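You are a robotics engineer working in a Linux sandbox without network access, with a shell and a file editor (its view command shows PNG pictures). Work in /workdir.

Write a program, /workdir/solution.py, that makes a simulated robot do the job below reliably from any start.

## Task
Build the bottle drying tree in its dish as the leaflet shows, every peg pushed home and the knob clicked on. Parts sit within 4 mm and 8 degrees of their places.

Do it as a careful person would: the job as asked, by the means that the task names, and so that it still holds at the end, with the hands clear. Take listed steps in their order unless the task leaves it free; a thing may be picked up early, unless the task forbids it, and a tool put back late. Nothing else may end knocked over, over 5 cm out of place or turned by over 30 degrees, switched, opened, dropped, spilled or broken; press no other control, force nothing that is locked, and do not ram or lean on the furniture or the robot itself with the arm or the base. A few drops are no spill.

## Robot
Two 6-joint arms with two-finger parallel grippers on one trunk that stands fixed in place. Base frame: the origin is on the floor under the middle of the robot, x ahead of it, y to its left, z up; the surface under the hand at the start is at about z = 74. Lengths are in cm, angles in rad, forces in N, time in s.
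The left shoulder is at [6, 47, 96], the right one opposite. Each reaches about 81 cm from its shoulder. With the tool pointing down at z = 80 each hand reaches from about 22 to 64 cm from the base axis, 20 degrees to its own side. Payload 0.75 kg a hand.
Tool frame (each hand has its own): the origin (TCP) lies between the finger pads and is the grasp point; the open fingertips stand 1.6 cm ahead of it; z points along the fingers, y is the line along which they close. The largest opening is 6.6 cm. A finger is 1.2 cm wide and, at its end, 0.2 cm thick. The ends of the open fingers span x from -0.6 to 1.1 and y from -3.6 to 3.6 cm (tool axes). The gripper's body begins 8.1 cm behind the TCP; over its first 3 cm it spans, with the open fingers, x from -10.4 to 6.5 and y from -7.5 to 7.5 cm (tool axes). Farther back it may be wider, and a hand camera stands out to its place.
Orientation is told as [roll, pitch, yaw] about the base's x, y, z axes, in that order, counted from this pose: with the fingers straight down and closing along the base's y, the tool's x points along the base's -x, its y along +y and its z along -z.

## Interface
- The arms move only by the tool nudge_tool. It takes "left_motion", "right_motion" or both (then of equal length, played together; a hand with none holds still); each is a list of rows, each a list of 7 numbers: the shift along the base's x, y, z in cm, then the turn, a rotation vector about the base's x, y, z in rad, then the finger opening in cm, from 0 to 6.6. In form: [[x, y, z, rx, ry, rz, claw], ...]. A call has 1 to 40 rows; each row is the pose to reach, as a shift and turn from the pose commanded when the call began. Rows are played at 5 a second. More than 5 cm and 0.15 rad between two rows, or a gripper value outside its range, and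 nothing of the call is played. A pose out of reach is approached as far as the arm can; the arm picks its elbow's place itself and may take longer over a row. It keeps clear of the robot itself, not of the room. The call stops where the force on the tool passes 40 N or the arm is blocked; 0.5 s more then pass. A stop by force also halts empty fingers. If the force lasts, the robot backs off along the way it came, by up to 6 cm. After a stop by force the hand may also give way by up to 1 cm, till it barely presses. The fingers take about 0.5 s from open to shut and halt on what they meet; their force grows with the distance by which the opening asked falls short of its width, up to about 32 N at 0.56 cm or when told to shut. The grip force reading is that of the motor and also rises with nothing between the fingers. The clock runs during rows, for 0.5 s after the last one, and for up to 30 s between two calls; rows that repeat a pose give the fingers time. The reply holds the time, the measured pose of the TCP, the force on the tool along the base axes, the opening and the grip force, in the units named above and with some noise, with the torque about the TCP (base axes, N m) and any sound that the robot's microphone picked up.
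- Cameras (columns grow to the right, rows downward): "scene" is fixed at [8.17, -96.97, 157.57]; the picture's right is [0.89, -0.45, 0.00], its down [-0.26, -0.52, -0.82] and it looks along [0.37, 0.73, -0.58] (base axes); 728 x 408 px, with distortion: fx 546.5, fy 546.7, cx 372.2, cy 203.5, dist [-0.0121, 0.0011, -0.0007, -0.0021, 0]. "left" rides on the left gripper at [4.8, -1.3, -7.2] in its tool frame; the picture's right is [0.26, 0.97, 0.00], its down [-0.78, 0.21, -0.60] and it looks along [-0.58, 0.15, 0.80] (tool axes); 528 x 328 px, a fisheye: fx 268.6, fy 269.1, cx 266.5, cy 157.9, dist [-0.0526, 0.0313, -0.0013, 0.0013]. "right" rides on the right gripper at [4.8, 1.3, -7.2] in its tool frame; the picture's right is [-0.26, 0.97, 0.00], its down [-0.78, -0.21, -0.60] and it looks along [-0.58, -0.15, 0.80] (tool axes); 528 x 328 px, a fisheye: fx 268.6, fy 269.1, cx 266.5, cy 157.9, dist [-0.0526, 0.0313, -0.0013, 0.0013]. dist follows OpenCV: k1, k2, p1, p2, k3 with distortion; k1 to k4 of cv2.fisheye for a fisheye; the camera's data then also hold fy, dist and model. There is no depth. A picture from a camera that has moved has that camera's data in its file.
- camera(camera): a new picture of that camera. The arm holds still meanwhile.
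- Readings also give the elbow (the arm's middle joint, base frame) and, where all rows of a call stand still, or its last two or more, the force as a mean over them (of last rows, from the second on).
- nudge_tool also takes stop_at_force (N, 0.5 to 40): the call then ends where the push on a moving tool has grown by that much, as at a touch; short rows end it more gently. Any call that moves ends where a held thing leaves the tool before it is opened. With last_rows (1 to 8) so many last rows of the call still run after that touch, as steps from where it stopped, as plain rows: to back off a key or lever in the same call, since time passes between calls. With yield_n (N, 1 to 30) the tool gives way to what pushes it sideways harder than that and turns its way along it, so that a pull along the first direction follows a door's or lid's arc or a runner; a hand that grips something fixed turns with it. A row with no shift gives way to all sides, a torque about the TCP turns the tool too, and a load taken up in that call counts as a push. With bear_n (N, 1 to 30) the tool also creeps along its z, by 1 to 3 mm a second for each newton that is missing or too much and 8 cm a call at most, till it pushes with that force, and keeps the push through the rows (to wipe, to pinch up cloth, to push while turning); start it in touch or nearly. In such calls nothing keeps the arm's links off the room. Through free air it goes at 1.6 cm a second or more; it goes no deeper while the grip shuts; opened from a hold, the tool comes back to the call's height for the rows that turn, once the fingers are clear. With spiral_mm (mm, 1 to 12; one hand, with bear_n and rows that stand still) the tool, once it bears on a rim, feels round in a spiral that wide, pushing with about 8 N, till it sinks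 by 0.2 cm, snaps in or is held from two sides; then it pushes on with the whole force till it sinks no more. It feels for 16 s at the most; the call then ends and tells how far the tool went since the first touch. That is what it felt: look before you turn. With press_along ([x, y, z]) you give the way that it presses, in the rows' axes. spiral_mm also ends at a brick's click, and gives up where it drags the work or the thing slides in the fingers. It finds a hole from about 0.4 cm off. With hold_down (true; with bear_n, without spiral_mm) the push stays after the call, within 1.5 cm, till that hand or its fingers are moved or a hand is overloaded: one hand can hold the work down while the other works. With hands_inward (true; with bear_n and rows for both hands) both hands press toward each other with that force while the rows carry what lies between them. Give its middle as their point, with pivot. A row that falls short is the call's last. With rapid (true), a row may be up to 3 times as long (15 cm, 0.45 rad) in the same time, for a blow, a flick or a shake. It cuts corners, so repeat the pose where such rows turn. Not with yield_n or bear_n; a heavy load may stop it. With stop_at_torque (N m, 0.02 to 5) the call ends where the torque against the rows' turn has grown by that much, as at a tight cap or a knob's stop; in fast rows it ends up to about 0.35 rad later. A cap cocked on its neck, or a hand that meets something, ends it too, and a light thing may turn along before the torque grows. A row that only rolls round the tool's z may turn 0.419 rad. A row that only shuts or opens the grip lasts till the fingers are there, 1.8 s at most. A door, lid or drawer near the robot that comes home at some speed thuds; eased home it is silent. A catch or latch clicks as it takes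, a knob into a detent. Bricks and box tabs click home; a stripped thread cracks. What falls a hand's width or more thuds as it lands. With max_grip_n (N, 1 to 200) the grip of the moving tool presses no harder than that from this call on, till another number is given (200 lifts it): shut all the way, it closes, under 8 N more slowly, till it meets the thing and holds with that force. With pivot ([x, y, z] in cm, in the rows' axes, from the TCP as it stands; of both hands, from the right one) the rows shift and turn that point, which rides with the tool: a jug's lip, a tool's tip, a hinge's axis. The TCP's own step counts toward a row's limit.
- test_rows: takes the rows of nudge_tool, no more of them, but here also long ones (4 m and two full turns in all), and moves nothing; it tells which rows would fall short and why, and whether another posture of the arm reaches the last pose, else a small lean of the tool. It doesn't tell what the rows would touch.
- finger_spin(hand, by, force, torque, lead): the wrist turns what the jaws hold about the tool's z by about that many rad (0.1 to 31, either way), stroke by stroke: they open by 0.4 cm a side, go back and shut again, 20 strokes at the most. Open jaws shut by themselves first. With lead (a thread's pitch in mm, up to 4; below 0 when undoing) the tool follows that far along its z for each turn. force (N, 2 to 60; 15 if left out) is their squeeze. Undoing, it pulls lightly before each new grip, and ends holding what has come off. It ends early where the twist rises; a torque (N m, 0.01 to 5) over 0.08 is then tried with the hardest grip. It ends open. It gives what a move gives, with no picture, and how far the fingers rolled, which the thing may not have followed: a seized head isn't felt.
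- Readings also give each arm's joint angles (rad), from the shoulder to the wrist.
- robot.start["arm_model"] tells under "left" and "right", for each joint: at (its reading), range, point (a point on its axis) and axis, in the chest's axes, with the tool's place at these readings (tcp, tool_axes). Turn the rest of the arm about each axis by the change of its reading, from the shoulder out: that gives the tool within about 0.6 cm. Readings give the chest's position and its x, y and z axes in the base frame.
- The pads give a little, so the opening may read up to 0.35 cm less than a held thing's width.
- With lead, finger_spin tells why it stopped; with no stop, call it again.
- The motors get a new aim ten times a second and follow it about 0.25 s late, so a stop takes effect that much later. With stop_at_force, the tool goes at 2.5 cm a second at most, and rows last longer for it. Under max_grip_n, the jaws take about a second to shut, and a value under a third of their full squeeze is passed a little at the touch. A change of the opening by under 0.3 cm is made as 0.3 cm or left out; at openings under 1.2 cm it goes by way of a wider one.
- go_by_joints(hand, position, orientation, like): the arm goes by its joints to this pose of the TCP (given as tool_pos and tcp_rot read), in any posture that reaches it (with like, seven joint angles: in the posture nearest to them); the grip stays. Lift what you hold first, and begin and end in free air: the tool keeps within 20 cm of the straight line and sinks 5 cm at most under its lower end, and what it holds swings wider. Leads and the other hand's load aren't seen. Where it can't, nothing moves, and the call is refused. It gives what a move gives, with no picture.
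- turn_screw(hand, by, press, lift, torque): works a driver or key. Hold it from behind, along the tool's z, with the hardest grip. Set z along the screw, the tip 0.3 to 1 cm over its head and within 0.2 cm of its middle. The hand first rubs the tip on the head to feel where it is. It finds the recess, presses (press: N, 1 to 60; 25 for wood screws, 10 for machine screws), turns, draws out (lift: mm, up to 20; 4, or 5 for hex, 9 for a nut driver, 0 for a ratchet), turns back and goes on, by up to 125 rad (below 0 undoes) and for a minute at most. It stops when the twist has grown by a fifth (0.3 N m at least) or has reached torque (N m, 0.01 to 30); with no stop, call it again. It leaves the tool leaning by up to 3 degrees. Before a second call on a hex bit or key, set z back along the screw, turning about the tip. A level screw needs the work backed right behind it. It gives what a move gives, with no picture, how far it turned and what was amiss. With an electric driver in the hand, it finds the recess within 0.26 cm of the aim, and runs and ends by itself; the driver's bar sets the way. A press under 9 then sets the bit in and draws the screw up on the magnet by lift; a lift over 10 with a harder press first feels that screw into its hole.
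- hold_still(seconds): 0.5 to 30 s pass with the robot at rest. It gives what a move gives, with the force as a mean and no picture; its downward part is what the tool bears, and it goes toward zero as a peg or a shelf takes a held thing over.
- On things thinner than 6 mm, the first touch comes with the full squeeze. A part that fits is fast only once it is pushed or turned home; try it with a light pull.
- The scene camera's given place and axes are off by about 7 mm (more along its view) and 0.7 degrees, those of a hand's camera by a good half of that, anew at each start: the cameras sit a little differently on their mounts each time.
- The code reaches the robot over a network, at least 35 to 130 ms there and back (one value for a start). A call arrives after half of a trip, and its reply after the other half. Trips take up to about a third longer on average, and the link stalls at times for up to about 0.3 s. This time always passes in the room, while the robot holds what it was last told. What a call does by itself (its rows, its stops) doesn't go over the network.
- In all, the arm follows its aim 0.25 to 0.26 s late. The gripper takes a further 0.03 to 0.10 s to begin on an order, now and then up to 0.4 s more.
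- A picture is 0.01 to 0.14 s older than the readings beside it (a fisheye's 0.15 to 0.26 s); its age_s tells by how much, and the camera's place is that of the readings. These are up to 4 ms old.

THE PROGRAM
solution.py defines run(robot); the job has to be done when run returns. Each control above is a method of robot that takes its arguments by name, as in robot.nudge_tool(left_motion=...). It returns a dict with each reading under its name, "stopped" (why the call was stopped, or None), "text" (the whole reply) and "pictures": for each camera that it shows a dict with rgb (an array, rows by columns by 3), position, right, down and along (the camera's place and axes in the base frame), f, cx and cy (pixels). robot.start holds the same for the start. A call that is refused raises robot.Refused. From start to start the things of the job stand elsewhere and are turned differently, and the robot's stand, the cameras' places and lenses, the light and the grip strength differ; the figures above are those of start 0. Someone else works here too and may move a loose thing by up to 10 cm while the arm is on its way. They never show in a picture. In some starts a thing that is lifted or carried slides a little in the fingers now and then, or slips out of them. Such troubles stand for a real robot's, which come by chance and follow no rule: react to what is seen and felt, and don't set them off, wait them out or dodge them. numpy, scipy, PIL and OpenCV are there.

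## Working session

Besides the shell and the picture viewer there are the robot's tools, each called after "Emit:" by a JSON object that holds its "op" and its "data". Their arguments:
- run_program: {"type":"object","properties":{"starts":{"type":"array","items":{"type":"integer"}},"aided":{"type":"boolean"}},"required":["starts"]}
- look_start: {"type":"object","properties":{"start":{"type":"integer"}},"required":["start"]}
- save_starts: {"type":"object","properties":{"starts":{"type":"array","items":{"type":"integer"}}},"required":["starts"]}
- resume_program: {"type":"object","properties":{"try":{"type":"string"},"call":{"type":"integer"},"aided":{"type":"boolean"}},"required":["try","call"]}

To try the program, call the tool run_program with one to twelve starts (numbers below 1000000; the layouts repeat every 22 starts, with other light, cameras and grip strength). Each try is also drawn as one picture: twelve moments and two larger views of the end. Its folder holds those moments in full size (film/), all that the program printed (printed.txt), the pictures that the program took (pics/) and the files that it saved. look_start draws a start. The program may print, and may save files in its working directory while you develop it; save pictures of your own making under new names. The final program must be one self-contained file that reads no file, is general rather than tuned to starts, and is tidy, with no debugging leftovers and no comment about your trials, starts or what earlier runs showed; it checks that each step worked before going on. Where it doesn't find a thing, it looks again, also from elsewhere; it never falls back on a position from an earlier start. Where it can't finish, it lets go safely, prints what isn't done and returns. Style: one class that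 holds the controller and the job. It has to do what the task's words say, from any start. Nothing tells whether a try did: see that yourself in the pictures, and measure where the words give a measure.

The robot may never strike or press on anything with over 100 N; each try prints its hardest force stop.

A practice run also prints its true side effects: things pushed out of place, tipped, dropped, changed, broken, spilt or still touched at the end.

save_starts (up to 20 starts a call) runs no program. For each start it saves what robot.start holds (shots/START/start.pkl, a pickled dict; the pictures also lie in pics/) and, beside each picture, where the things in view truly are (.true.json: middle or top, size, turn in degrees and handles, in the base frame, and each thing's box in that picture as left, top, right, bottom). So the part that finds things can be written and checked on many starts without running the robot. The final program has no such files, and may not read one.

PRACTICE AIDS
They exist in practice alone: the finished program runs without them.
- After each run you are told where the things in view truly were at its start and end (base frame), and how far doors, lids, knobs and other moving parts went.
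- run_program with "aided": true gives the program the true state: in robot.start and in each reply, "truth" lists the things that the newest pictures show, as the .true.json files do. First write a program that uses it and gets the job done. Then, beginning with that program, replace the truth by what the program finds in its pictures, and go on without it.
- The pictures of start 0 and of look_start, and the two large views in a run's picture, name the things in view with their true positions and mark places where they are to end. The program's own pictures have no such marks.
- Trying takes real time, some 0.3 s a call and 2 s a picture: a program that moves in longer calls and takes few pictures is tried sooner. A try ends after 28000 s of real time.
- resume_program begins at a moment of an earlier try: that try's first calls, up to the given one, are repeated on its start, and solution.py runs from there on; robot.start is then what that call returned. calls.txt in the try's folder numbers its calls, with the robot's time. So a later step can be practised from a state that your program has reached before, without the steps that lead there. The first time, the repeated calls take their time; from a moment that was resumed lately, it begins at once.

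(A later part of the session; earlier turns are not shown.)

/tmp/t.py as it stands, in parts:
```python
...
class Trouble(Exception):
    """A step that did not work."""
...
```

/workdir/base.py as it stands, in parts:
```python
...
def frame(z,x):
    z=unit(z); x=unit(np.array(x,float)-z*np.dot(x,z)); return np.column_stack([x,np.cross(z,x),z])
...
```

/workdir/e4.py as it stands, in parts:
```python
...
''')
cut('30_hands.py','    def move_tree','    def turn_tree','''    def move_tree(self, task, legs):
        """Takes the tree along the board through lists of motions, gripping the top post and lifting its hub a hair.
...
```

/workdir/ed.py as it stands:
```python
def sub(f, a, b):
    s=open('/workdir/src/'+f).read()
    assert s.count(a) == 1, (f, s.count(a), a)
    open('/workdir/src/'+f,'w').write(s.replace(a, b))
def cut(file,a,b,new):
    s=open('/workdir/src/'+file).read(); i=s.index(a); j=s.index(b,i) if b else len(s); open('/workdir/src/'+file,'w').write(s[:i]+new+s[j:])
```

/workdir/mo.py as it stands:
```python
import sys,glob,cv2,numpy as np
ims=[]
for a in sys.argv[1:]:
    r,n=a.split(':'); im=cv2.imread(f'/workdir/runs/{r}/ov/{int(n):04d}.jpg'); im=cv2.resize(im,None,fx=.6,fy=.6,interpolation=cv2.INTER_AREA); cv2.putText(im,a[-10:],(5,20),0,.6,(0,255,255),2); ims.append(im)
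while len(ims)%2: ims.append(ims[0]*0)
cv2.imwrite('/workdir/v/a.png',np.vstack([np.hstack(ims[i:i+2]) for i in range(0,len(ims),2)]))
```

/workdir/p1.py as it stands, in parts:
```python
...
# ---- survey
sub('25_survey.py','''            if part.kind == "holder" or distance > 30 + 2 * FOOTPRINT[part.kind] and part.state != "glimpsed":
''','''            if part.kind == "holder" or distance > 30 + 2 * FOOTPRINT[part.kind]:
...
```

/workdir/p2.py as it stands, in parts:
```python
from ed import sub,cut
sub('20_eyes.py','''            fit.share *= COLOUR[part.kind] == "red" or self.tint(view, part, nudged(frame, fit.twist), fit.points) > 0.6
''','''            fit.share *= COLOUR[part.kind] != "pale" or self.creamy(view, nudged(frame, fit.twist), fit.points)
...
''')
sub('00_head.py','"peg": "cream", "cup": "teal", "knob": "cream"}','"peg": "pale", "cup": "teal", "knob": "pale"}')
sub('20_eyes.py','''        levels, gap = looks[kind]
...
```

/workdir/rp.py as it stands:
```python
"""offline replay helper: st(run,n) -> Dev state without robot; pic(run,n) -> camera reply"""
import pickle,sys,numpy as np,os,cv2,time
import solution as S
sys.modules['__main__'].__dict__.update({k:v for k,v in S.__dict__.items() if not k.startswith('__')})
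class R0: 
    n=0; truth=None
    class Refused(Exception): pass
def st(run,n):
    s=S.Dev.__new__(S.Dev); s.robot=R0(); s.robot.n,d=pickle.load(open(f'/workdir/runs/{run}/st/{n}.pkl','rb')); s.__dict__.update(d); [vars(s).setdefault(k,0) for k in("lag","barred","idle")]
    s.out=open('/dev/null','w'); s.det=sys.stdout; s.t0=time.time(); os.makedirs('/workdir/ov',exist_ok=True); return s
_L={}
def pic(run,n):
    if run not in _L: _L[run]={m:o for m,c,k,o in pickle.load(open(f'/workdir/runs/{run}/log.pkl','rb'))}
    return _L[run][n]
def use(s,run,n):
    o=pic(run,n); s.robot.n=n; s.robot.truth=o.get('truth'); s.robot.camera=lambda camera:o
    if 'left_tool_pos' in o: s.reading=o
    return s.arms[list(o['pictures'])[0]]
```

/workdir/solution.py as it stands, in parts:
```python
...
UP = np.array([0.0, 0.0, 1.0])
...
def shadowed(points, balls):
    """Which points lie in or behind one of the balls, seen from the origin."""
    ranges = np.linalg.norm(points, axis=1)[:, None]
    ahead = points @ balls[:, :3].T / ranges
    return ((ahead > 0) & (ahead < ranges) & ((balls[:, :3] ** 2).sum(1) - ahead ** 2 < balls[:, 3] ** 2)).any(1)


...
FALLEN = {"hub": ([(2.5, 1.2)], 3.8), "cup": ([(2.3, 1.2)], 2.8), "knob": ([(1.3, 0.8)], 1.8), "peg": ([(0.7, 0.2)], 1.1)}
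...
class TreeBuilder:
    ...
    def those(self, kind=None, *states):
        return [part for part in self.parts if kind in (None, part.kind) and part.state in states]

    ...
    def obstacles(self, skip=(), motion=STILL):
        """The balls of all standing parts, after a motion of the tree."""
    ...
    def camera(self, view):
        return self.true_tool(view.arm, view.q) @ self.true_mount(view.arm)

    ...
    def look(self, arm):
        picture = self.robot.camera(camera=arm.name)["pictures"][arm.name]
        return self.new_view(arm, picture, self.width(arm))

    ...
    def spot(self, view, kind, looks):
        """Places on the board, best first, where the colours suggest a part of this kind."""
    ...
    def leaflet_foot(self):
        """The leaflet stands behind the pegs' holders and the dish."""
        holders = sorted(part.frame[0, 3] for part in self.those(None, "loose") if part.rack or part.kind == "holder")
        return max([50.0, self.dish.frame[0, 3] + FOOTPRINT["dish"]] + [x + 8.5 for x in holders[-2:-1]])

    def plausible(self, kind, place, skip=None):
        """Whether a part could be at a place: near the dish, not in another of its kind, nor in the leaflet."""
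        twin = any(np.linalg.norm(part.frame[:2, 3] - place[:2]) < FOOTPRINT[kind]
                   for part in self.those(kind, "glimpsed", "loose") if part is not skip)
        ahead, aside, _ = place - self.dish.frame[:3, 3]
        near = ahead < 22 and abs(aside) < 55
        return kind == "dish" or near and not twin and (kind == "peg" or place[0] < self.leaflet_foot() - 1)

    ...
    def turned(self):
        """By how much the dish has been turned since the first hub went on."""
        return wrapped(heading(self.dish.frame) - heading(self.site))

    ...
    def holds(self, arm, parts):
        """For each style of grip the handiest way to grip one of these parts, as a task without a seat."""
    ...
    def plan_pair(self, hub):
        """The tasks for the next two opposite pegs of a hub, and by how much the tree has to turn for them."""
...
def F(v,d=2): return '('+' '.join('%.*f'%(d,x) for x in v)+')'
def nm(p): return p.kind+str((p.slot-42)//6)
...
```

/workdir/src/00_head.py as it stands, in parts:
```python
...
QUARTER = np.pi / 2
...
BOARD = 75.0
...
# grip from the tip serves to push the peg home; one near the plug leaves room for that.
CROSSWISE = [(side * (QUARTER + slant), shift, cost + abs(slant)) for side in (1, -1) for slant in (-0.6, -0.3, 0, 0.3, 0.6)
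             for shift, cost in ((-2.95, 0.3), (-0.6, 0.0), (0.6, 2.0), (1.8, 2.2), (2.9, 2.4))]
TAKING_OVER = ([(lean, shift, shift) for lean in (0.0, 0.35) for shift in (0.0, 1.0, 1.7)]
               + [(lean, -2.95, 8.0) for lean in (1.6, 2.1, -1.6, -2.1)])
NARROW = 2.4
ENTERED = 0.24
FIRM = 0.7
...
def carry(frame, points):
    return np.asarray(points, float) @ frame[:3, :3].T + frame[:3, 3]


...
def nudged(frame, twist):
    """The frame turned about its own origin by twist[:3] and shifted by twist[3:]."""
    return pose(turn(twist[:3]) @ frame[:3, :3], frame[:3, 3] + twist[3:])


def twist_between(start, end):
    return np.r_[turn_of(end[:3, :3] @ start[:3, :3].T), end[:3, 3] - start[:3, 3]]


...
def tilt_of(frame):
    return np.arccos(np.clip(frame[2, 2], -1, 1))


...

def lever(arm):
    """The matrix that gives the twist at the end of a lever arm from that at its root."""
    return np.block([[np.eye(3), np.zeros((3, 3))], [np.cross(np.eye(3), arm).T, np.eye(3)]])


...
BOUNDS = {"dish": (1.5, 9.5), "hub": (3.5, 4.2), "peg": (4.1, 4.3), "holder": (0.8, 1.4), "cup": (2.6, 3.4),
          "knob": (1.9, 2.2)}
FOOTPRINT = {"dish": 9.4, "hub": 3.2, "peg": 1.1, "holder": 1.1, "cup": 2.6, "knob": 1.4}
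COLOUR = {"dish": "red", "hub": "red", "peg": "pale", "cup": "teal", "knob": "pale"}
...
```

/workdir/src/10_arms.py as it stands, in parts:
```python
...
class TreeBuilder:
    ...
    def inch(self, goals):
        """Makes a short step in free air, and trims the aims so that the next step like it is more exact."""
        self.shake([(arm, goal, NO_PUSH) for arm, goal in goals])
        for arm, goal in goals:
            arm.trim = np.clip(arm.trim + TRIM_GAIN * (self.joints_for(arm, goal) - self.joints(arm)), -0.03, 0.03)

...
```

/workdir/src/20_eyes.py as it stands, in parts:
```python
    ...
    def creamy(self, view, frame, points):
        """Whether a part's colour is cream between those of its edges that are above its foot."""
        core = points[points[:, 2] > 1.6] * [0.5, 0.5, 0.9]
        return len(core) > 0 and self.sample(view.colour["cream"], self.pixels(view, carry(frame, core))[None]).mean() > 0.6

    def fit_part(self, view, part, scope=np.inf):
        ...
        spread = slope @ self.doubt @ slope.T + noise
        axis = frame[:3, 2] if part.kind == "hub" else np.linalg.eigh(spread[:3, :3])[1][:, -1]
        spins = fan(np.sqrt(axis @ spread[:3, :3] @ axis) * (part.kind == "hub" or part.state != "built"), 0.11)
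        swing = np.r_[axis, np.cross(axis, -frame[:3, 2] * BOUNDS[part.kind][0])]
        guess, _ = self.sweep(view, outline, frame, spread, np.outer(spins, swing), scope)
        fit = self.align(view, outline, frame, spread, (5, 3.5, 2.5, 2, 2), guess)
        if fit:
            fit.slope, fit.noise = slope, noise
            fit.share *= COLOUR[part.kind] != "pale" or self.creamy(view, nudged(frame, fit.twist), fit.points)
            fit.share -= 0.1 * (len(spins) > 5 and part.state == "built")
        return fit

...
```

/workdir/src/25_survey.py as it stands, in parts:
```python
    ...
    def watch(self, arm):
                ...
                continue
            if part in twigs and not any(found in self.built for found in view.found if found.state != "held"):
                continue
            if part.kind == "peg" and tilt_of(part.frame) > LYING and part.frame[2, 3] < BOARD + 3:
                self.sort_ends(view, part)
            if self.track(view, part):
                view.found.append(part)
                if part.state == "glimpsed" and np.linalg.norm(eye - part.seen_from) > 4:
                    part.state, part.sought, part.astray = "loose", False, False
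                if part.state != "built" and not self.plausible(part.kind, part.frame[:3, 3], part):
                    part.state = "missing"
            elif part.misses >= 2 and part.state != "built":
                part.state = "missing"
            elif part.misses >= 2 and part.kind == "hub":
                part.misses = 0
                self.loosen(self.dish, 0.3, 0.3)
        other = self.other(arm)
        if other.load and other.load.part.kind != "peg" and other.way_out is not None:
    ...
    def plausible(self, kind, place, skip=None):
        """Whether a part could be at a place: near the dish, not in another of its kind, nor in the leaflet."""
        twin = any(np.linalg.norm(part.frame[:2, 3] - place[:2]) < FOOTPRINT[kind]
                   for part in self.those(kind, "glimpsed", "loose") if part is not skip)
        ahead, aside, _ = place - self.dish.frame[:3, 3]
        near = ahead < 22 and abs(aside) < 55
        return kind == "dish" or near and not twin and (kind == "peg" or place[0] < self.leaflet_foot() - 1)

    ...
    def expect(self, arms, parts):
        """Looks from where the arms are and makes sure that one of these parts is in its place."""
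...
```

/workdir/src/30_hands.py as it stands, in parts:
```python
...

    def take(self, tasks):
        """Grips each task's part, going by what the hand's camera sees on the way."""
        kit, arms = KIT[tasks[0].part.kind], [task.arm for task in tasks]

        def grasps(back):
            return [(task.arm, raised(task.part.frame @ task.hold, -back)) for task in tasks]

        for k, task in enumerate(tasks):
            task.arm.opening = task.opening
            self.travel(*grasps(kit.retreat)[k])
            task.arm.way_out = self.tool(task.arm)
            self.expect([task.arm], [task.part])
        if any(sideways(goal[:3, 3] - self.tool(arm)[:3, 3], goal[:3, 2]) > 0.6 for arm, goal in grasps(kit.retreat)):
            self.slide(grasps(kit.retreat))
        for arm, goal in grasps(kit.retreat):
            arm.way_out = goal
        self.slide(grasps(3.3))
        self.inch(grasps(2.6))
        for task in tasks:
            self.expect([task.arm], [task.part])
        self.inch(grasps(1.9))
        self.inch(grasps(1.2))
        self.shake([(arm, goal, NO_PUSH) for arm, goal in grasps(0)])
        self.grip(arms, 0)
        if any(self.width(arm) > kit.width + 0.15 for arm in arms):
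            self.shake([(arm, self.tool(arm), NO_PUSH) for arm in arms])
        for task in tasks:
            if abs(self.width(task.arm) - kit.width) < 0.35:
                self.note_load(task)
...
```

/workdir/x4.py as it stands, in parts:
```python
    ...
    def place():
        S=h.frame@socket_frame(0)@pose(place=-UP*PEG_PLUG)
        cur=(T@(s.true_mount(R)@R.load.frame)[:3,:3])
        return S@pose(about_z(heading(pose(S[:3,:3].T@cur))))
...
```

View /workdir/v/a.png

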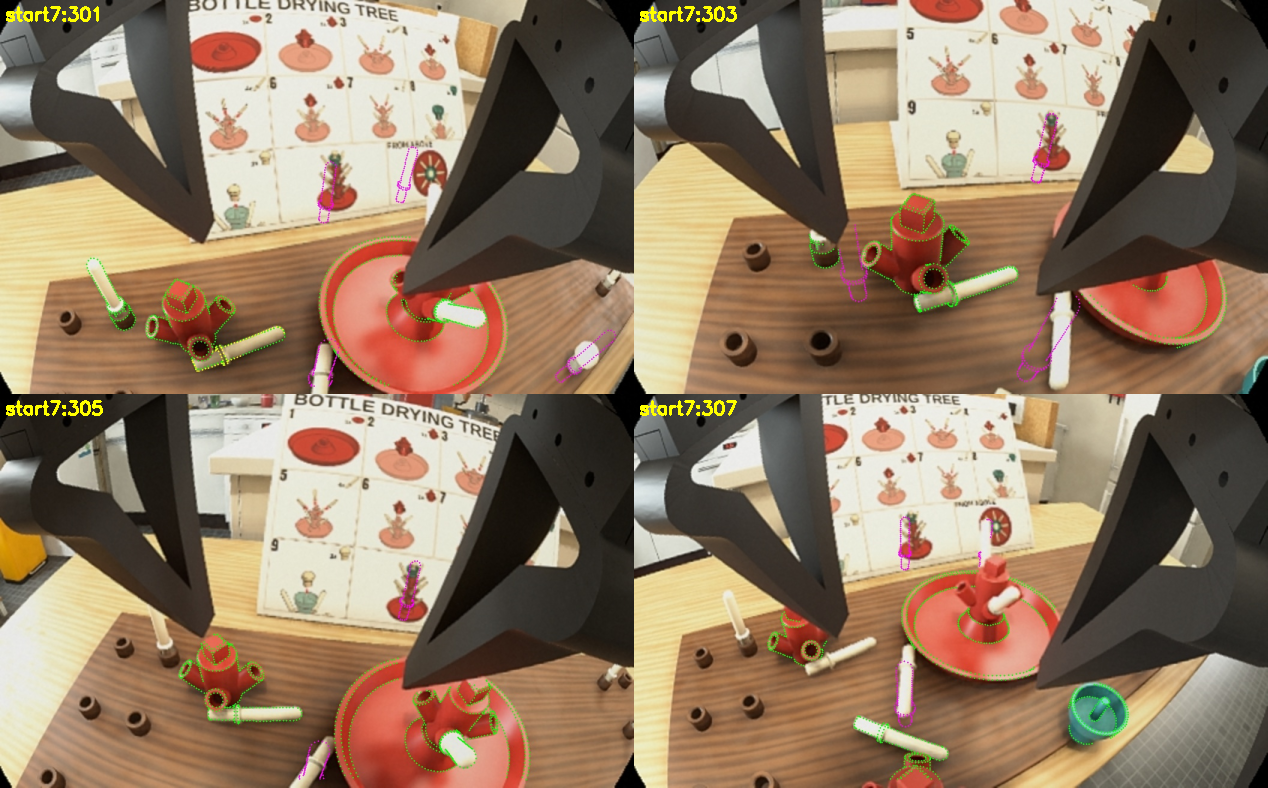

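```bash
cd /workdir; cat > t4.py <<'E'
from rp import *
from solution import *
run='036_start7'
s=st(run,361)
print([(nm(p),p.state,p.astray,F(p.frame[:3,3],1)) for p in s.parts if p.kind=='peg'])
for n in (303,305,307,311,313):
    a=use(s,run,n); v=s.look(a); eye=s.camera(v)[:3,3]
    pl=s.spot(v,'peg',FALLEN); hid=shadowed(pl+UP-eye,s.obstacles()-[*eye,-0.3])
    print(n,'foot',s.leaflet_foot())
    for p,h in zip(pl,hid): print('   ',p,h,np.linalg.norm(p-eye).round(1),s.plausible('peg',p))
E
python3 t4.py
```

```text
[('peg1', 'loose', False, '(57.5 -25.2 75.0)'), ('peg2', 'built', False, '(52.4 4.4 79.6)'), ('peg3', 'loose', False, '(49.0 -25.2 75.0)'), ('peg4', 'loose', False, '(49.0 -31.2 75.0)'), ('peg5', 'loose', False, '(40.5 -25.3 75.0)'), ('peg6', 'loose', False, '(40.5 -31.2 75.0)'), ('peg7', 'held', False, '(57.2 32.1 75.0)'), ('peg8', 'held', False, '(32.2 3.0 106.8)'), ('peg9', 'loose', False, '(51.3 25.6 75.9)'), ('peg10', 'missing', False, '(43.8 22.7 76.1)'), ('peg11', 'loose', False, '(43.8 22.6 76.0)'), ('peg12', 'built', False, '(48.8 6.1 79.5)')]
303 foot 66.00399926368776
    [58.9  32.85 75.  ] True 27.8 True
    [51.7  25.05 75.  ] True 22.9 False
    [49.3  15.15 75.  ] False 25.0 True
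    [44.2  17.85 75.  ] False 21.9 True
    [49.3  12.75 75.  ] True 26.3 True
    [53.2  18.15 75.  ] True 25.5 True
    [52.3  21.75 75.  ] True 23.8 True
    [54.1  25.05 75.  ] True 24.3 True
    [63.1  37.35 75.  ] False 32.0 True
    [45.4  10.95 75.  ] True 26.1 True
    [47.8  -6.45 75.  ] False 40.2 True
    [48.1  -1.95 75.  ] False 36.5 True
    [ 43.6  -12.75  75.  ] False 45.1 True
    [66.1  19.05 75.  ] False 34.2 True
    [66.7  40.95 75.  ] False 35.9 True
    [48.4   2.55 75.  ] False 33.0 True
    [71.5  46.05 75.  ] False 41.7 True
305 foot 66.00399926368776
    [52.9  18.54 75.  ] False 29.5 True
    [57.7  -0.66 75.  ] True 37.0 True
    [47.5  16.44 75.  ] False 27.1 True
    [52.   23.04 75.  ] False 29.6 True
    [58.6  32.94 75.  ] True 36.4 True
    [51.4  25.44 75.  ] True 29.9 False
    [56.8   3.84 75.  ] False 34.5 True
    [54.4  -0.36 75.  ] True 35.1 True
    [51.1   6.84 75.  ] False 30.5 True
    [51.1   3.54 75.  ] True 31.8 True
    [63.1  35.94 75.  ] False 40.5 True
    [56.2   6.54 75.  ] True 33.2 True
    [56.8  26.34 75.  ] True 33.0 True
    [63.1  28.74 75.  ] False 37.7 True
    [ 63.1  -23.46  75.  ] False 54.4 True
    [55.3  29.94 75.  ] True 33.3 True
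    [67.6  44.94 75.  ] False 48.0 True
    [56.8  23.64 75.  ] True 32.4 True
    [53.8   7.14 75.  ] True 31.7 True
    [65.8  41.34 75.  ] False 44.9 True
307 foot 66.00399926368776
    [43.6  22.05 75.  ] True 29.0 False
    [43.9  18.15 75.  ] False 29.7 True
    [51.7  25.35 75.  ] True 33.9 False
    [38.8  17.55 75.  ] False 27.6 True
    [48.1  16.05 75.  ] False 32.5 True
    [59.5  32.55 75.  ] True 40.4 True
    [53.2  18.75 75.  ] True 35.3 True
    [52.6  22.05 75.  ] True 34.5 True
    [63.4  27.45 75.  ] False 42.8 True
    [34.9   0.15 75.  ] True 35.1 True
    [47.5  12.45 75.  ] True 33.3 True
    [37.9   1.95 75.  ] True 34.6 True
    [55.3  25.05 75.  ] True 36.4 True
    [58.9  25.05 75.  ] True 39.1 True
    [59.5  27.15 75.  ] True 39.7 True
    [43.6   8.85 75.  ] True 32.8 True
    [45.1  10.95 75.  ] True 32.6 True
    [56.2  29.25 75.  ] True 37.4 True
    [58.    5.25 75.  ] True 42.8 True
311 foot 66.00399926368776
    [43.9  18.06 75.  ] False 31.3 True
    [52.3  22.86 75.  ] True 35.1 True
    [51.4   6.06 75.  ] True 40.9 True
    [43.6  21.96 75.  ] True 30.1 False
    [51.7  24.96 75.  ] True 34.4 False
    [49.9  15.06 75.  ] False 35.8 True
    [55.6   4.86 75.  ] True 44.1 True
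    [45.4  10.86 75.  ] True 35.2 True
    [53.2   0.96 75.  ] True 45.0 True
    [40.9  19.56 75.  ] False 29.4 True
    [55.6  -6.24 75.  ] True 51.0 True
    [58.6  -2.94 75.  ] True 50.5 True
    [59.8  32.76 75.  ] False 40.4 True
    [55.   -3.24 75.  ] True 48.6 True
    [53.8  61.86 75.  ] False 48.6 False
    [51.4  43.86 75.  ] False 37.2 True
    [58.3  -5.94 75.  ] False 52.3 True
    [60.7  -8.64 75.  ] False 55.5 True
    [54.4   8.16 75.  ] False 41.6 True
313 foot 66.00399926368776
    [51.4  25.08 75.  ] False 30.5 False
    [50.2  14.58 75.  ] False 35.9 True
    [51.4   5.28 75.  ] True 42.9 True
    [52.3  21.48 75.  ] True 32.5 True
    [53.2  18.18 75.  ] False 34.7 True
    [58.3  31.68 75.  ] True 31.7 True
    [49.6  -1.62 75.  ] True 48.0 True
    [59.5  20.58 75.  ] True 36.3 True
    [56.5  21.48 75.  ] True 34.4 True
    [64.   26.88 75.  ] False 36.6 True
    [64.   -3.72 75.  ] False 54.5 True
    [58.9  23.28 75.  ] True 34.8 True
    [61.   30.78 75.  ] False 33.6 True
    [55.9  -2.22 75.  ] True 50.2 True
    [48.1  12.18 75.  ] True 37.0 True
    [56.5   0.48 75.  ] False 48.2 True
    [55.   27.78 75.  ] True 31.0 True
    [70.   62.58 75.  ] False 46.1 False
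    [49.    1.68 75.  ] True 45.2 True
    [65.2  48.48 75.  ] False 37.0 True
    [67.3  57.48 75.  ] False 41.8 True
```

```bash
cd /workdir; cat > t4.py <<'E'
from rp import *
from solution import *
run='036_start7'
for n in (678,691):
  s=st(run,n)
  print([(nm(p),p.state,p.astray,F(p.frame[:3,3],1),F(p.frame[:3,2],1)) for p in s.parts if p.kind=='peg'])
  hub=[p for p in s.built if p.kind=='hub'][-1]
  print(s.plan_pair(hub)[1], s.plan_pair(hub)[0] is None, s.barred, s.turned())
  for a in s.arms.values():
    print(a.name,[(nm(t.part),round(t.cost,1)) for t in s.holds(a,s.those('peg','loose','held'))])
E
python3 t4.py; tail -12 runs/036_start7/det.txt | cut -c1-300; grep -n "^\[6[89][0-9]\]" runs/036_start7/det.txt | cut -c1-300 | head -20
```

```text
[('peg1', 'loose', False, '(57.6 -25.1 75.0)', '(0.0 0.0 1.0)'), ('peg2', 'built', False, '(52.3 4.6 79.5)', '(0.6 -0.3 0.8)'), ('peg3', 'loose', False, '(49.1 -25.1 75.0)', '(-0.0 -0.0 1.0)'), ('peg4', 'built', False, '(51.2 3.5 85.0)', '(0.2 -0.6 0.8)'), ('peg5', 'loose', False, '(40.6 -25.2 75.0)', '(-0.0 -0.0 1.0)'), ('peg6', 'loose', False, '(40.6 -31.2 75.0)', '(-0.0 -0.0 1.0)'), ('peg7', 'built', False, '(51.4 7.2 79.5)', '(0.3 0.6 0.8)'), ('peg8', 'built', False, '(49.7 3.7 79.5)', '(-0.3 -0.6 0.8)'), ('peg9', 'held', False, '(30.7 9.9 103.0)', '(0.1 -0.7 0.7)'), ('peg10', 'loose', False, '(63.1 11.7 76.6)', '(-0.0 -1.0 0.0)'), ('peg11', 'built', False, '(49.8 7.4 85.0)', '(-0.2 0.6 0.7)'), ('peg12', 'built', False, '(48.8 6.3 79.5)', '(-0.6 0.3 0.8)')]
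0.0 True 0 0.9892813329117107
left []
right [('peg9', 0.0)]
[('peg1', 'loose', False, '(57.6 -25.1 75.0)', '(0.0 0.0 1.0)'), ('peg2', 'built', False, '(52.3 4.6 79.5)', '(0.6 -0.3 0.8)'), ('peg3', 'loose', False, '(49.1 -25.1 75.0)', '(-0.0 -0.0 1.0)'), ('peg4', 'built', False, '(51.2 3.5 85.0)', '(0.2 -0.6 0.8)'), ('peg5', 'loose', False, '(40.6 -25.2 75.0)', '(-0.0 -0.0 1.0)'), ('peg6', 'loose', False, '(40.6 -31.2 75.0)', '(-0.0 -0.0 1.0)'), ('peg7', 'built', False, '(51.4 7.2 79.5)', '(0.3 0.6 0.8)'), ('peg8', 'built', False, '(49.7 3.7 79.5)', '(-0.3 -0.6 0.8)'), ('peg9', 'loose', False, '(45.1 -8.5 75.0)', '(0.0 0.0 1.0)'), ('peg10', 'loose', False, '(63.1 11.7 76.6)', '(-0.0 -1.0 0.0)'), ('peg11', 'built', False, '(49.8 7.4 85.0)', '(-0.2 0.6 0.7)'), ('peg12', 'built', False, '(48.8 6.3 79.5)', '(-0.6 0.3 0.8)')]
0.0 True 0 0.9893082396321624
left []
right [('peg3', np.float64(0.0)), ('peg3', np.float64(0.1)), ('peg1', np.float64(0.2)), ('peg3', np.float64(0.3))]
[691] TROUBLE no peg can be brought to its seat step/add_pegs/need
[691]   STEP t=1317 real 1763
[691] TROUBLE no peg can be brought to its seat step/add_pegs/need
[691]   STEP t=1317 real 1763
[691] TROUBLE no peg can be brought to its seat step/add_pegs/need
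[691]   STEP t=1317 real 1764
[691] TROUBLE no peg can be brought to its seat step/add_pegs/need
[691]   STEP t=1317 real 1764
[691] TROUBLE no peg can be brought to its seat step/add_pegs/need
[691]   STEP t=1317 real 1765
[691] TROUBLE no peg can be brought to its seat step/add_pegs/need
[693] END t=1336 real 1777 {'hub': 1, 'peg': 6, 'cup': 1, 'knob': 1} pegs 6 proud max 0.03 z(78.5 81.1 86.5) true yaws 65 65 110 dish moved 3.6 56
476:[682]   see r LOAD n154 sh0.82 su5 (-1 1 -0)(-0.02 0.07 0.16) | knob17 n64 sh0.98 r1.0 su2 d0.01 
477:[691]   STEP t=1317 real 1758
478:[691] TROUBLE no peg can be brought to its seat step/add_pegs/need
479:[691]   STEP t=1317 real 1759
480:[691] TROUBLE no peg can be brought to its seat step/add_pegs/need
481:[691]   STEP t=1317 real 1760
482:[691] TROUBLE no peg can be brought to its seat step/add_pegs/need
483:[691]   STEP t=1317 real 1760
484:[691] TROUBLE no peg can be brought to its seat step/add_pegs/need
485:[691]   STEP t=1317 real 1761
486:[691] TROUBLE no peg can be brought to its seat step/add_pegs/need
487:[691]   STEP t=1317 real 1761
488:[691] TROUBLE no peg can be brought to its seat step/add_pegs/need
489:[691]   STEP t=1317 real 1762
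490:[691] TROUBLE no peg can be brought to its seat step/add_pegs/need
491:[691]   STEP t=1317 real 1762
492:[691] TROUBLE no peg can be brought to its seat step/add_pegs/need
493:[691]   STEP t=1317 real 1763
494:[691] TROUBLE no peg can be brought to its seat step/add_pegs/need
495:[691]   STEP t=1317 real 1763
```

```bash
cd /workdir; grep -n "+peg10" runs/036_start7/det.txt | sed 's/.*\(\[[0-9]*\]\).*\(+peg10[^|]*\).*/\1 \2/' ; grep -h "+peg" runs/036_start[024]/det.txt | sed 's/.*\(\[[0-9]*\]\).*\(+peg[^|]*\).*/\1 \2/' | awk -F'[][]' '$2>60' | grep "t1.6" | tr '\n' ';'
```

```text
[32] +peg10(57 38) n123 sh0.90 su1 
[301] +peg10(51 26)t1.6 n67 sh0.88 su0
[320] +peg10(48 43) n38 sh0.74 su8
[324] +peg10(33 33) n53 sh0.83 su2
[336] +peg10(53 -25) n38 sh0.76 su0
[354] +peg10(44 23)t1.6 n71 sh0.80 su0
[384] +peg10(72 -17) n98 sh0.77 su9
[437] +peg10(51 26)t1.6 n35 sh1.00 su0
[468] +peg10(19 -1) n77 sh0.73 su1
[476] +peg10(26 -9) n80 sh0.72 su2
[532] +peg10(50 15)t1.6 n72 sh0.88 su1
[566] +peg10(62 5)t1.6 n53 sh0.89 su11
[207] +peg4(39 -29)t1.6 n30 sh0.87 su0;[112] +peg6(60 34)t1.6 n49 sh0.80 su3;[250] +peg6(69 25)t1.6 n55 sh0.76 su1;[303] +peg11(53 31)t1.6 n83 sh0.87 su1;[313] +peg11(53 32)t1.6 n43 sh0.98 su1;[604] +peg7(70 12)t1.6 n108 sh0.78 su2;[635] +peg12(73 11)t1.6 n52 sh0.83 su3;[848] +peg12(65 -25)t1.6 n34 sh0.82 su0;[896] +peg5(54 26)t1.6 n74 sh0.92 su0;[898] +peg12(54 26)t1.6 n108 sh0.94 su1;[900] +peg12(54 26)t1.6 n109 sh0.92 su0;[971] +peg12(53 26)t1.6 n41 sh0.88 su0;[118] +peg1(36 27)t1.6 n85 sh0.73 su4;[143] +peg2(40 21)t1.6 n74 sh0.73 su4;[194] +peg1(37 37)t1.6 n70 sh0.89 su2;[196] +peg5(37 37)t1.6 n40 sh0.97 su1;[236] +peg5(45 48)t1.6 n102 sh0.80 su1;[249] +peg6(37 28)t1.6 n63 sh0.87 su2;[292] +peg2(34 37)t1.6 n62 sh0.73 su7;[401] +peg3(40 20)t1.6 n48 sh0.75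 su3;[445] +peg2(50 -0)t1.6 n115 sh0.74 su1;[464] +peg2(37 37)t1.6 n41 sh0.85 su1;[466] +peg6(37 37)t1.6 n97 sh0.95 su1;[513] +peg1(37 37)t1.6 n99 sh0.83 su0;[516] +peg2(37 37)t1.6 n125 sh0.82 su0;[531] +peg2(29 35)t1.6 n91 sh0.77 su1;[541] +peg2(37 27)t1.6 n75 sh0.76 su2;[599] +peg1(29 35)t1.6 n84 sh0.83 su6;[609] +peg1(37 27)t1.6 n35 sh0.97 su1;[674] +peg2(29 35)t1.6 n39 sh0.92 su1;[694] +peg8(37 -8)t1.6 n83 sh0.72 su1;[704] +peg8(38 -10)t1.6 n88 sh0.90 su1;[724] +peg9(30 -10)t1.6 n88 sh0.90 su1;[862] +peg11(42 -8)t1.6 n72 sh0.86 su1;[918] +peg8(42 -8)t1.6 n60 sh0.82 su1;[1001] +peg11(42 -8)t1.6 n80 sh0.93 su2;[1039] +peg11(37 27)t1.6 n150 sh0.87 su0;[1150] +peg11(29 35)t1.6 n136 sh0.87 su0;[1232] +peg11(40 -11)t1.6 n85 sh0.85 su4;
```

```bash
cd /workdir; python3 mo.py 036_start7:532 036_start7:566 036_start7:336 036_start7:468; grep -n "^\[53[2-9]\]\|^\[54[0-4]\]" runs/036_start7/det.txt | cut -c1-260
```

```text
370:[532]   see l LOAD n473 sh0.79 su1 (-0 0 -0)(0.00 0.00 0.01) | dish0 n174 sh0.93 r0.0 su1 d0.00 T(0.0 -0.1 -0.1)y-0 | hub15 n208 sh0.86 r0.0 su0 d0.00 T(-0.0 0.1 -0.1)y0 | -peg10(46 18) n67 sh0.00 su0 | -peg10(36 -4) n60 sh0.45 su2 | -peg10(35 -1) n48 sh0.
371:[534]   see l LOAD n474 sh0.81 su1 (-0 0 -0)(-0.00 -0.00 0.01) | dish0 n169 sh0.95 r0.0 su1 d0.00 T(0.0 -0.1 -0.1)y-0 | Xpeg9 n76 sh0.43 r1.0 su2 d0.00  | cup16 n220 sh0.91 r0.0 su9 d0.00 
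372:[536]   see l LOAD n477 sh0.83 su1 (0 -0 -0)(-0.00 -0.00 -0.00) | dish0 n99 sh0.88 r0.0 su0 d0.00 T(0.0 -0.1 -0.1)y-0 | peg9 n65 sh0.78 r1.0 su15 d0.01 T(0.2 0.1 -0.0) | cup16 n114 sh0.94 r0.0 su3 d0.00 
373:[538]   see l LOAD n474 sh0.81 su1 (0 0 0)(0.01 0.00 -0.01) | dish0 n229 sh0.96 r0.0 su0 d0.00 T(0.0 -0.1 -0.1)y-0
374:[540]   see r -peg10(64 -10) n80 sh0.41 su1
375:[542]   see l LOAD n475 sh0.79 su1 (-0 -0 -0)(-0.00 0.00 0.00) | dish0 n241 sh0.95 r0.0 su2 d0.00 T(0.0 -0.1 -0.1)y-0 | peg9 n85 sh0.64 r1.0 su13 d0.02 T(0.2 0.1 -0.0) | -peg10(51 22) n81 sh0.31 su1
376:[544]   see l LOAD n476 sh0.82 su1 (0 -0 -0)(0.00 -0.01 -0.00) | -peg10(38 42) n14 sh0.71 su1 | -peg10(39 55) n21 sh0.00 su1
377:[544] search: unfound ['peg10'] dish0(51 5) hub15(35 21) cup16(34 4) knob17(36 -9)
378:[544] assemble@499 l hub14 c0.0 t=990
```

View /workdir/v/a.png

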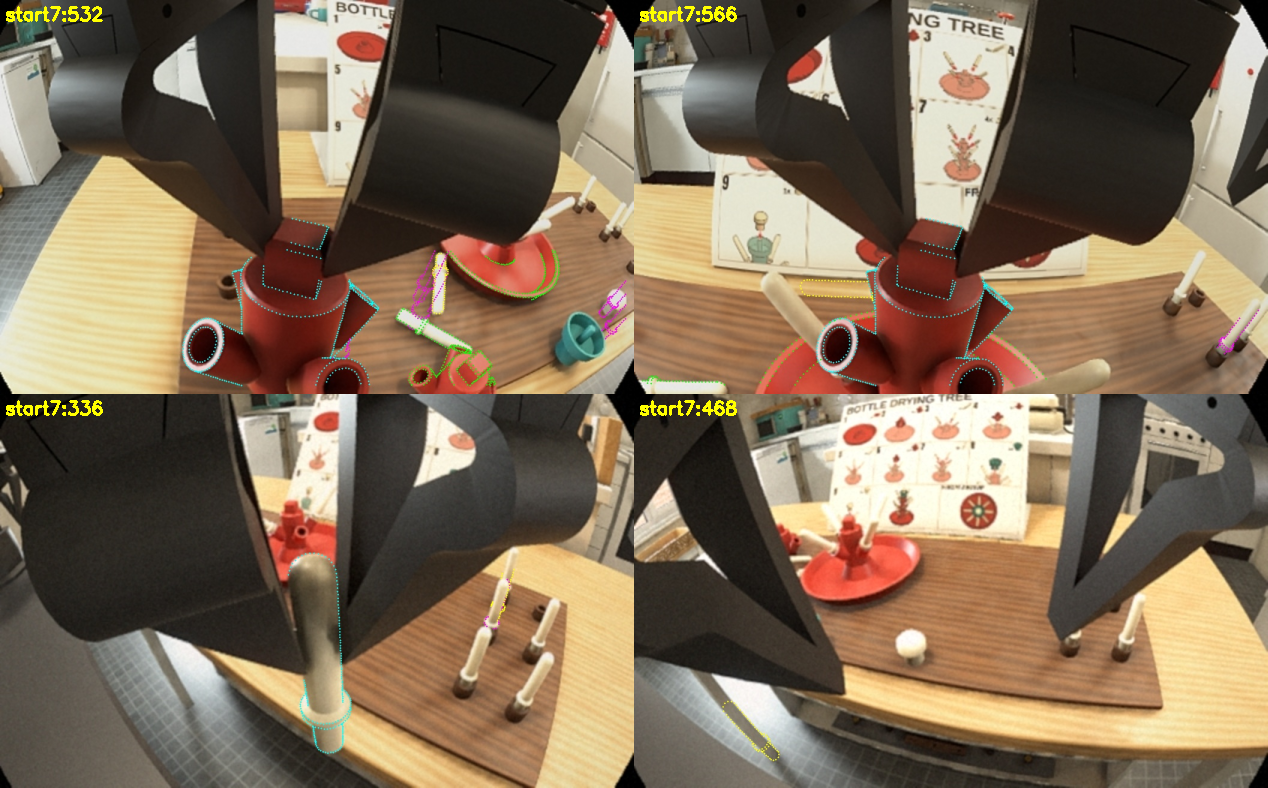

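```bash
cd /workdir; grep -n "^\[11[23][0-9]\]" runs/036_start2/det.txt | cut -c1-260;  grep -n "^\[81[0-9]\]\|^\[82[0-9]\]" runs/036_start4/det.txt | cut -c1-260; python3 mo.py 036_start2:1131 036_start4:816
```

```text
774:[1121]   grip [1.04]
775:[1121]     got l peg12 off (-0.05 -0.08 0.09) (-0 -0 0) w 1.04
776:[1121]   STEP t=1965 real 2953
777:[1121]   DOWN ['peg(49.3 24.9 75.8) t93 y117', 'peg(42.0 -18.9 0.8) t93 y64', 'peg(31.7 -24.9 0.8) t93 y-108', 'peg(12.3 -15.3 5.4) t93 y-1']
778:[1123]   see l LOAD n196 sh0.71 su7 (-0 2 0)(0.08 0.05 -0.31) | dish0 n106 sh0.93 r0.0 su1 d0.01 T(0.4 -0.2 -0.1)y-1 | hub14 n59 sh0.75 r0.0 su1 d0.00 T(0.4 -0.1 -0.1)y-1
779:[1123] hand_over@1121 left peg12 s=3.5 lean 1.59 (30 0 106)
780:[1125]   see l LOAD n195 sh0.74 su6 (-0 -0 -0)(0.00 -0.01 0.03) | dish0 n74 sh0.76 r0.0 su0 d0.00 T(0.4 -0.2 -0.1)y-1
781:[1125] take@1121 right peg12 lean 0.35 s5.8 c2.8 (28.4 2.8 103.5)(0.45 -0.74 0.51) T(0.2 -0.1 0.2)
782:[1127]   see r 
783:[1130]   see r Xpeg12 n161 sh0.00 r0.0 su3 d0.00 
784:[1131]   see r Xpeg12 n161 sh0.00 r0.0 su3 d0.00 
785:[1131]   gone peg12 loose (28 3)
786:[1131] TROUBLE the peg is not where it was step/add_pegs/regrip/hand_over/take/expect
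787:[1131]   STEP t=1985 real 2986
788:[1131]   DOWN ['peg(42.0 -18.9 0.8) t93 y64', 'peg(31.7 -24.9 0.8) t93 y-108', 'peg(12.3 -15.3 5.4) t93 y-1']
789:[1133]   see l LOAD n199 sh0.71 su6 (-0 -0 -0)(-0.00 -0.00 0.01) | dish0 n69 sh0.75 r0.0 su0 d0.00 T(0.4 -0.2 -0.1)y-1
790:[1133] hand_over@1131 left peg12 s=3.5 lean 1.59 (30 -8 106)
791:[1136]   see l LOAD n201 sh0.74 su6 (-0 0 -0)(-0.00 -0.01 -0.01)
792:[1136] take@1131 right peg12 lean 0.35 s5.8 c2.9 (31.8 -4.8 106.7)(-0.35 -0.91 -0.22) T(0.1 -0.1 0.3)
793:[1138]   see r 
551:[811]   grip [1.06]
552:[811]     got r peg9 off (-0.00 0.05 0.13) (-0 -0 -0) w 1.06
553:[811]   STEP t=1488 real 1912
554:[811]   DOWN ['peg(38.5 23.8 75.8) t93 y8', 'peg(28.7 30.4 75.8) t93 y-180', 'peg(36.9 31.0 75.8) t93 y174', 'peg(30.7 -14.1 75.8) t93 y57', 'peg(37.1 -14.4 75.8) t93 y5']
555:[813]   see r LOAD n190 sh0.61 su1 (0 -0 0)(0.01 0.01 -0.07) | knob17 n102 sh0.92 r1.0 su3 d0.00 
556:[813] hand_over@811 right peg9 s=3.5 lean 1.56 (30 -8 106)
557:[816]   load right peg9 ['LOADX n191 sh0.55 su0 (0 0 0)(0.00 0.00 0.00)']
558:[816]   see r LOADX n191 sh0.55 su0 (0 0 0)(0.00 0.00 0.00) | dish0 n167 sh0.93 r0.0 su1 d0.01 T(0.6 0.2 -0.1)y-0
559:[816] take@811 left peg9 lean 0.35 s5.8 c2.7 (28.7 -10.7 103.6)(0.44 0.72 0.54) T(0.6 0.3 0.2)
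560:[818]   see l Xpeg9 n105 sh0.00 r0.0 su7 d0.00 
561:[819]   see l Xpeg9 n107 sh0.00 r0.0 su10 d0.00 
562:[819]   gone peg9 loose (29 -11)
563:[819] TROUBLE the peg is not where it was step/add_pegs/regrip/hand_over/take/expect
564:[819]   STEP t=1510 real 1944
565:[819]   DOWN ['peg(38.5 23.8 75.8) t93 y8', 'peg(28.7 30.4 75.8) t93 y-180', 'peg(36.9 31.0 75.8) t93 y174', 'peg(37.1 -14.4 75.8) t93 y5']
566:[821]   load right peg9 ['LOADX n191 sh0.52 su0 (0 0 0)(0.00 0.00 0.00)']
567:[821]   see r LOADX n191 sh0.52 su0 (0 0 0)(0.00 0.00 0.00) | dish0 n149 sh0.93 r0.0 su0 d0.00 T(0.6 0.2 -0.1)y-0
568:[821] hand_over@819 right peg9 s=3.5 lean 1.56 (30 -8 100)
569:[824]   see r LOAD n192 sh0.62 su2 (0 -0 0)(0.04 0.00 -0.01) | dish0 n281 sh0.93 r0.0 su0 d0.01 T(0.6 0.2 -0.1)y-0 | hub14 n103 sh0.72 r0.0 su1 d0.01 T(0.6 0.2 -0.1)y0
570:[824] take@819 left peg9 lean 0.35 s5.8 c2.9 (29.3 -10.4 96.9)(0.21 0.73 0.65) T(0.6 0.1 0.2)
571:[826]   see l 
572:[829]   see l 
```

View /workdir/v/a.png

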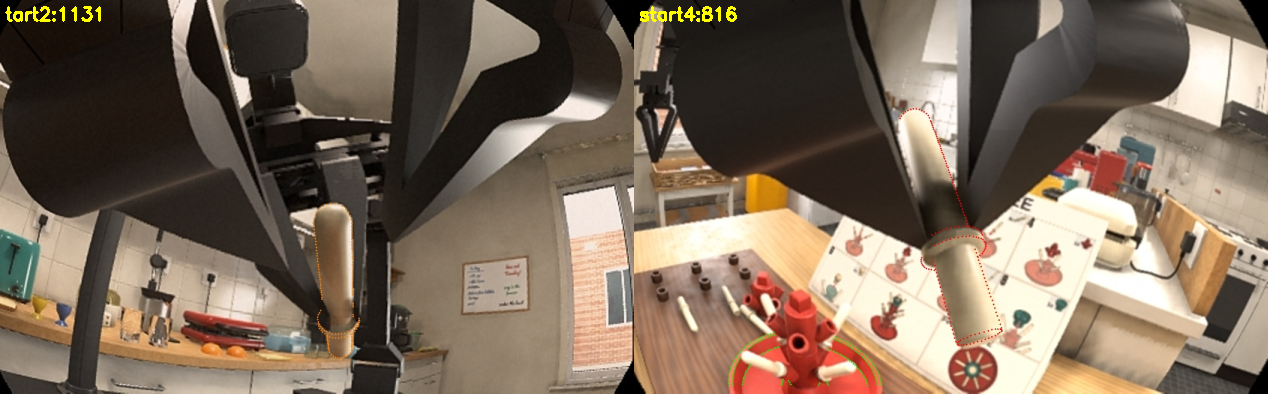

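```bash
cd /workdir; cp -r src old/src_036; cat > p3.py <<'E'
from ed import sub,cut
# grips
cut('00_head.py','CROSSWISE = [','NARROW =','''CROSSWISE = [(side * (QUARTER + slant), shift, cost + abs(slant))
             for side in (1, -1) for slant in (-0.6, -0.3, 0, 0.3, 0.6)
             for shift, cost in ((-3.1, 0.3), (-0.2, 0.0), (0.7, 2.0), (1.8, 2.2), (2.9, 2.4))]
TAKING_OVER = ([(lean, shift, shift) for lean in (0.0, 0.35) for shift in (0.0, 1.0, 1.7, 2.1)]
               + [(lean, -3.1, 8.0) for lean in (1.6, 2.1, -1.6, -2.1)])
''')
sub('00_head.py','''def lever(arm):''','''def middle_of(kind, frame):
    return carry(frame, UP * BOUNDS[kind][0])


def lever(arm):''')
# jump check
sub('30_hands.py','''            self.expect([task.arm], [task.part])
        if any(sideways''','''            self.keep_in_sight(task)
        if any(sideways''')
sub('30_hands.py','''        for task in tasks:
            self.expect([task.arm], [task.part])
        self.inch(grasps(1.9))''','''        for task in tasks:
            self.keep_in_sight(task)
        self.inch(grasps(1.9))''')
sub('30_hands.py','''    def take(self, tasks):''','''    def keep_in_sight(self, task):
        """Makes sure that a task's part is still much where the grip on it was planned."""
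        before = task.part.frame
        self.expect([task.arm], [task.part])
        change = twist_between(before @ task.hold, task.part.frame @ task.hold)
        if np.linalg.norm(change[:3]) > 0.5 or np.linalg.norm(change[3:]) > 2.5:
            raise Trouble(f"the {task.part.kind} is not quite where it was")

    def take(self, tasks):''')
# colour of an offered peg
sub('20_eyes.py','''            fit.share *= COLOUR[part.kind] != "pale" or self.creamy(view, nudged(frame, fit.twist), fit.points)
''','''            if COLOUR[part.kind] == "pale" and (part.state == "built" or place[2, 3] < BOARD + 10):
                fit.share *= self.creamy(view, nudged(frame, fit.twist), fit.points)
''')
# astray, twins
sub('25_survey.py','''                    part.state, part.sought, part.astray = "loose", False, False
                if part.state != "built" and not self.plausible(part.kind, part.frame[:3, 3], part):''',
'''                    part.state, part.sought, part.astray = "loose", False, tilt_of(part.frame) > 0.1
                if part.state != "built" and not self.plausible(part.kind, middle_of(part.kind, part.frame), part):''')
sub('25_survey.py','''        twin = any(np.linalg.norm(part.frame[:2, 3] - place[:2]) < FOOTPRINT[kind]
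''','''        twin = any(np.linalg.norm((middle_of(kind, part.frame) - place)[:2]) < FOOTPRINT[kind]
''')
E
python3 p3.py; cat t.py
```

```text
from rp import *
import glob,collections
from solution import *
rng=np.random.default_rng(int(sys.argv[1])); res=collections.defaultdict(list); T=[]
runs=[r.split('/')[-1] for r in glob.glob('/workdir/runs/034_*')]
for it in range(int(sys.argv[2])):
    run=runs[rng.integers(len(runs))]; ns=sorted(int(f[:-4]) for f in os.listdir(f'/workdir/runs/{run}/st'))
    s=st(run,ns[rng.integers(4,len(ns)-7)]); s.det=s.out
    for a in s.arms.values():
        if a.load: 
            p=a.load.part; a.load=None; p.state='missing'
    P=s.those('peg','loose')
    if not P: continue
    p=P[rng.integers(len(P))]; h=s.those('holder','missing')[0]; h.frame=p.frame.copy(); h.state='loose'; p.rack=False
    o=p.frame[:3,3].copy(); d=s.dish.frame[:3,3]; obs=s.obstacles([p]); obs=obs[obs[:,2]<78.5]
    for k in range(200):
        c=o+(d-o)*rng.uniform(0,.8)+np.r_[rng.normal(0,4,2),0]; c[2]=75
        f=shifted(pose(about_z(rng.uniform(0,7)))@rests('peg')[1],c)
        if gap_between(placed(f,BALLS['peg']),obs)>-.2 and np.linalg.norm(c-d)>9.5: break
    kind='free'
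    if it%2:
        side=np.cross(UP,f[:3,2])*rng.choice([-1,1])
        for k in range(60):
            if gap_between(placed(f,BALLS['peg']),obs)<-.2: kind='dish' if gap_between(placed(f,BALLS['peg']),placed(s.dish.frame,BALLS['dish']))<0 else 'touch'; break
            f=shifted(f,side*.1)
    p.frame=f; t0=time.time(); H=s.handiest([p]); T.append(time.time()-t0)
    for q in P:
        if q is not p: q.kind='holder'; q.rack=False
    H2=s.handiest([p])
    if not H2:
        m=carry(f,4.1*UP); near=sorted((round(gap_between(placed(f,BALLS['peg']),placed(q.frame,BALLS[q.kind])),1),q.kind) for q in s.those(None,'loose','built') if q is not p)[:3]
        print(kind,'r %.1f'%np.linalg.norm((m-d)[:2]),'bearing %d'%np.degrees(np.arctan2(*(m-d)[1::-1])),'dir %d'%np.degrees(np.arctan2(*f[1::-1,2])),'reach',[int(np.linalg.norm((m-a.shoulder)[:2])) for a in s.arms.values()],'to leaflet %d'%(s.leaflet_foot()-m[0]),len(s.built),[(float(a),b) for a,b in near])
    res[kind].append((H[0].cost if H else 99,H2[0].cost if H2 else 99))
for k,v in res.items():
    v=np.array(v); print(k,len(v),'now: any %.2f easy %.2f'%((v[:,0]<99).mean(),(v[:,0]<2).mean()),'last: any %.2f easy %.2f'%((v[:,1]<99).mean(),(v[:,1]<2).mean()))
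print(np.mean(T))
```

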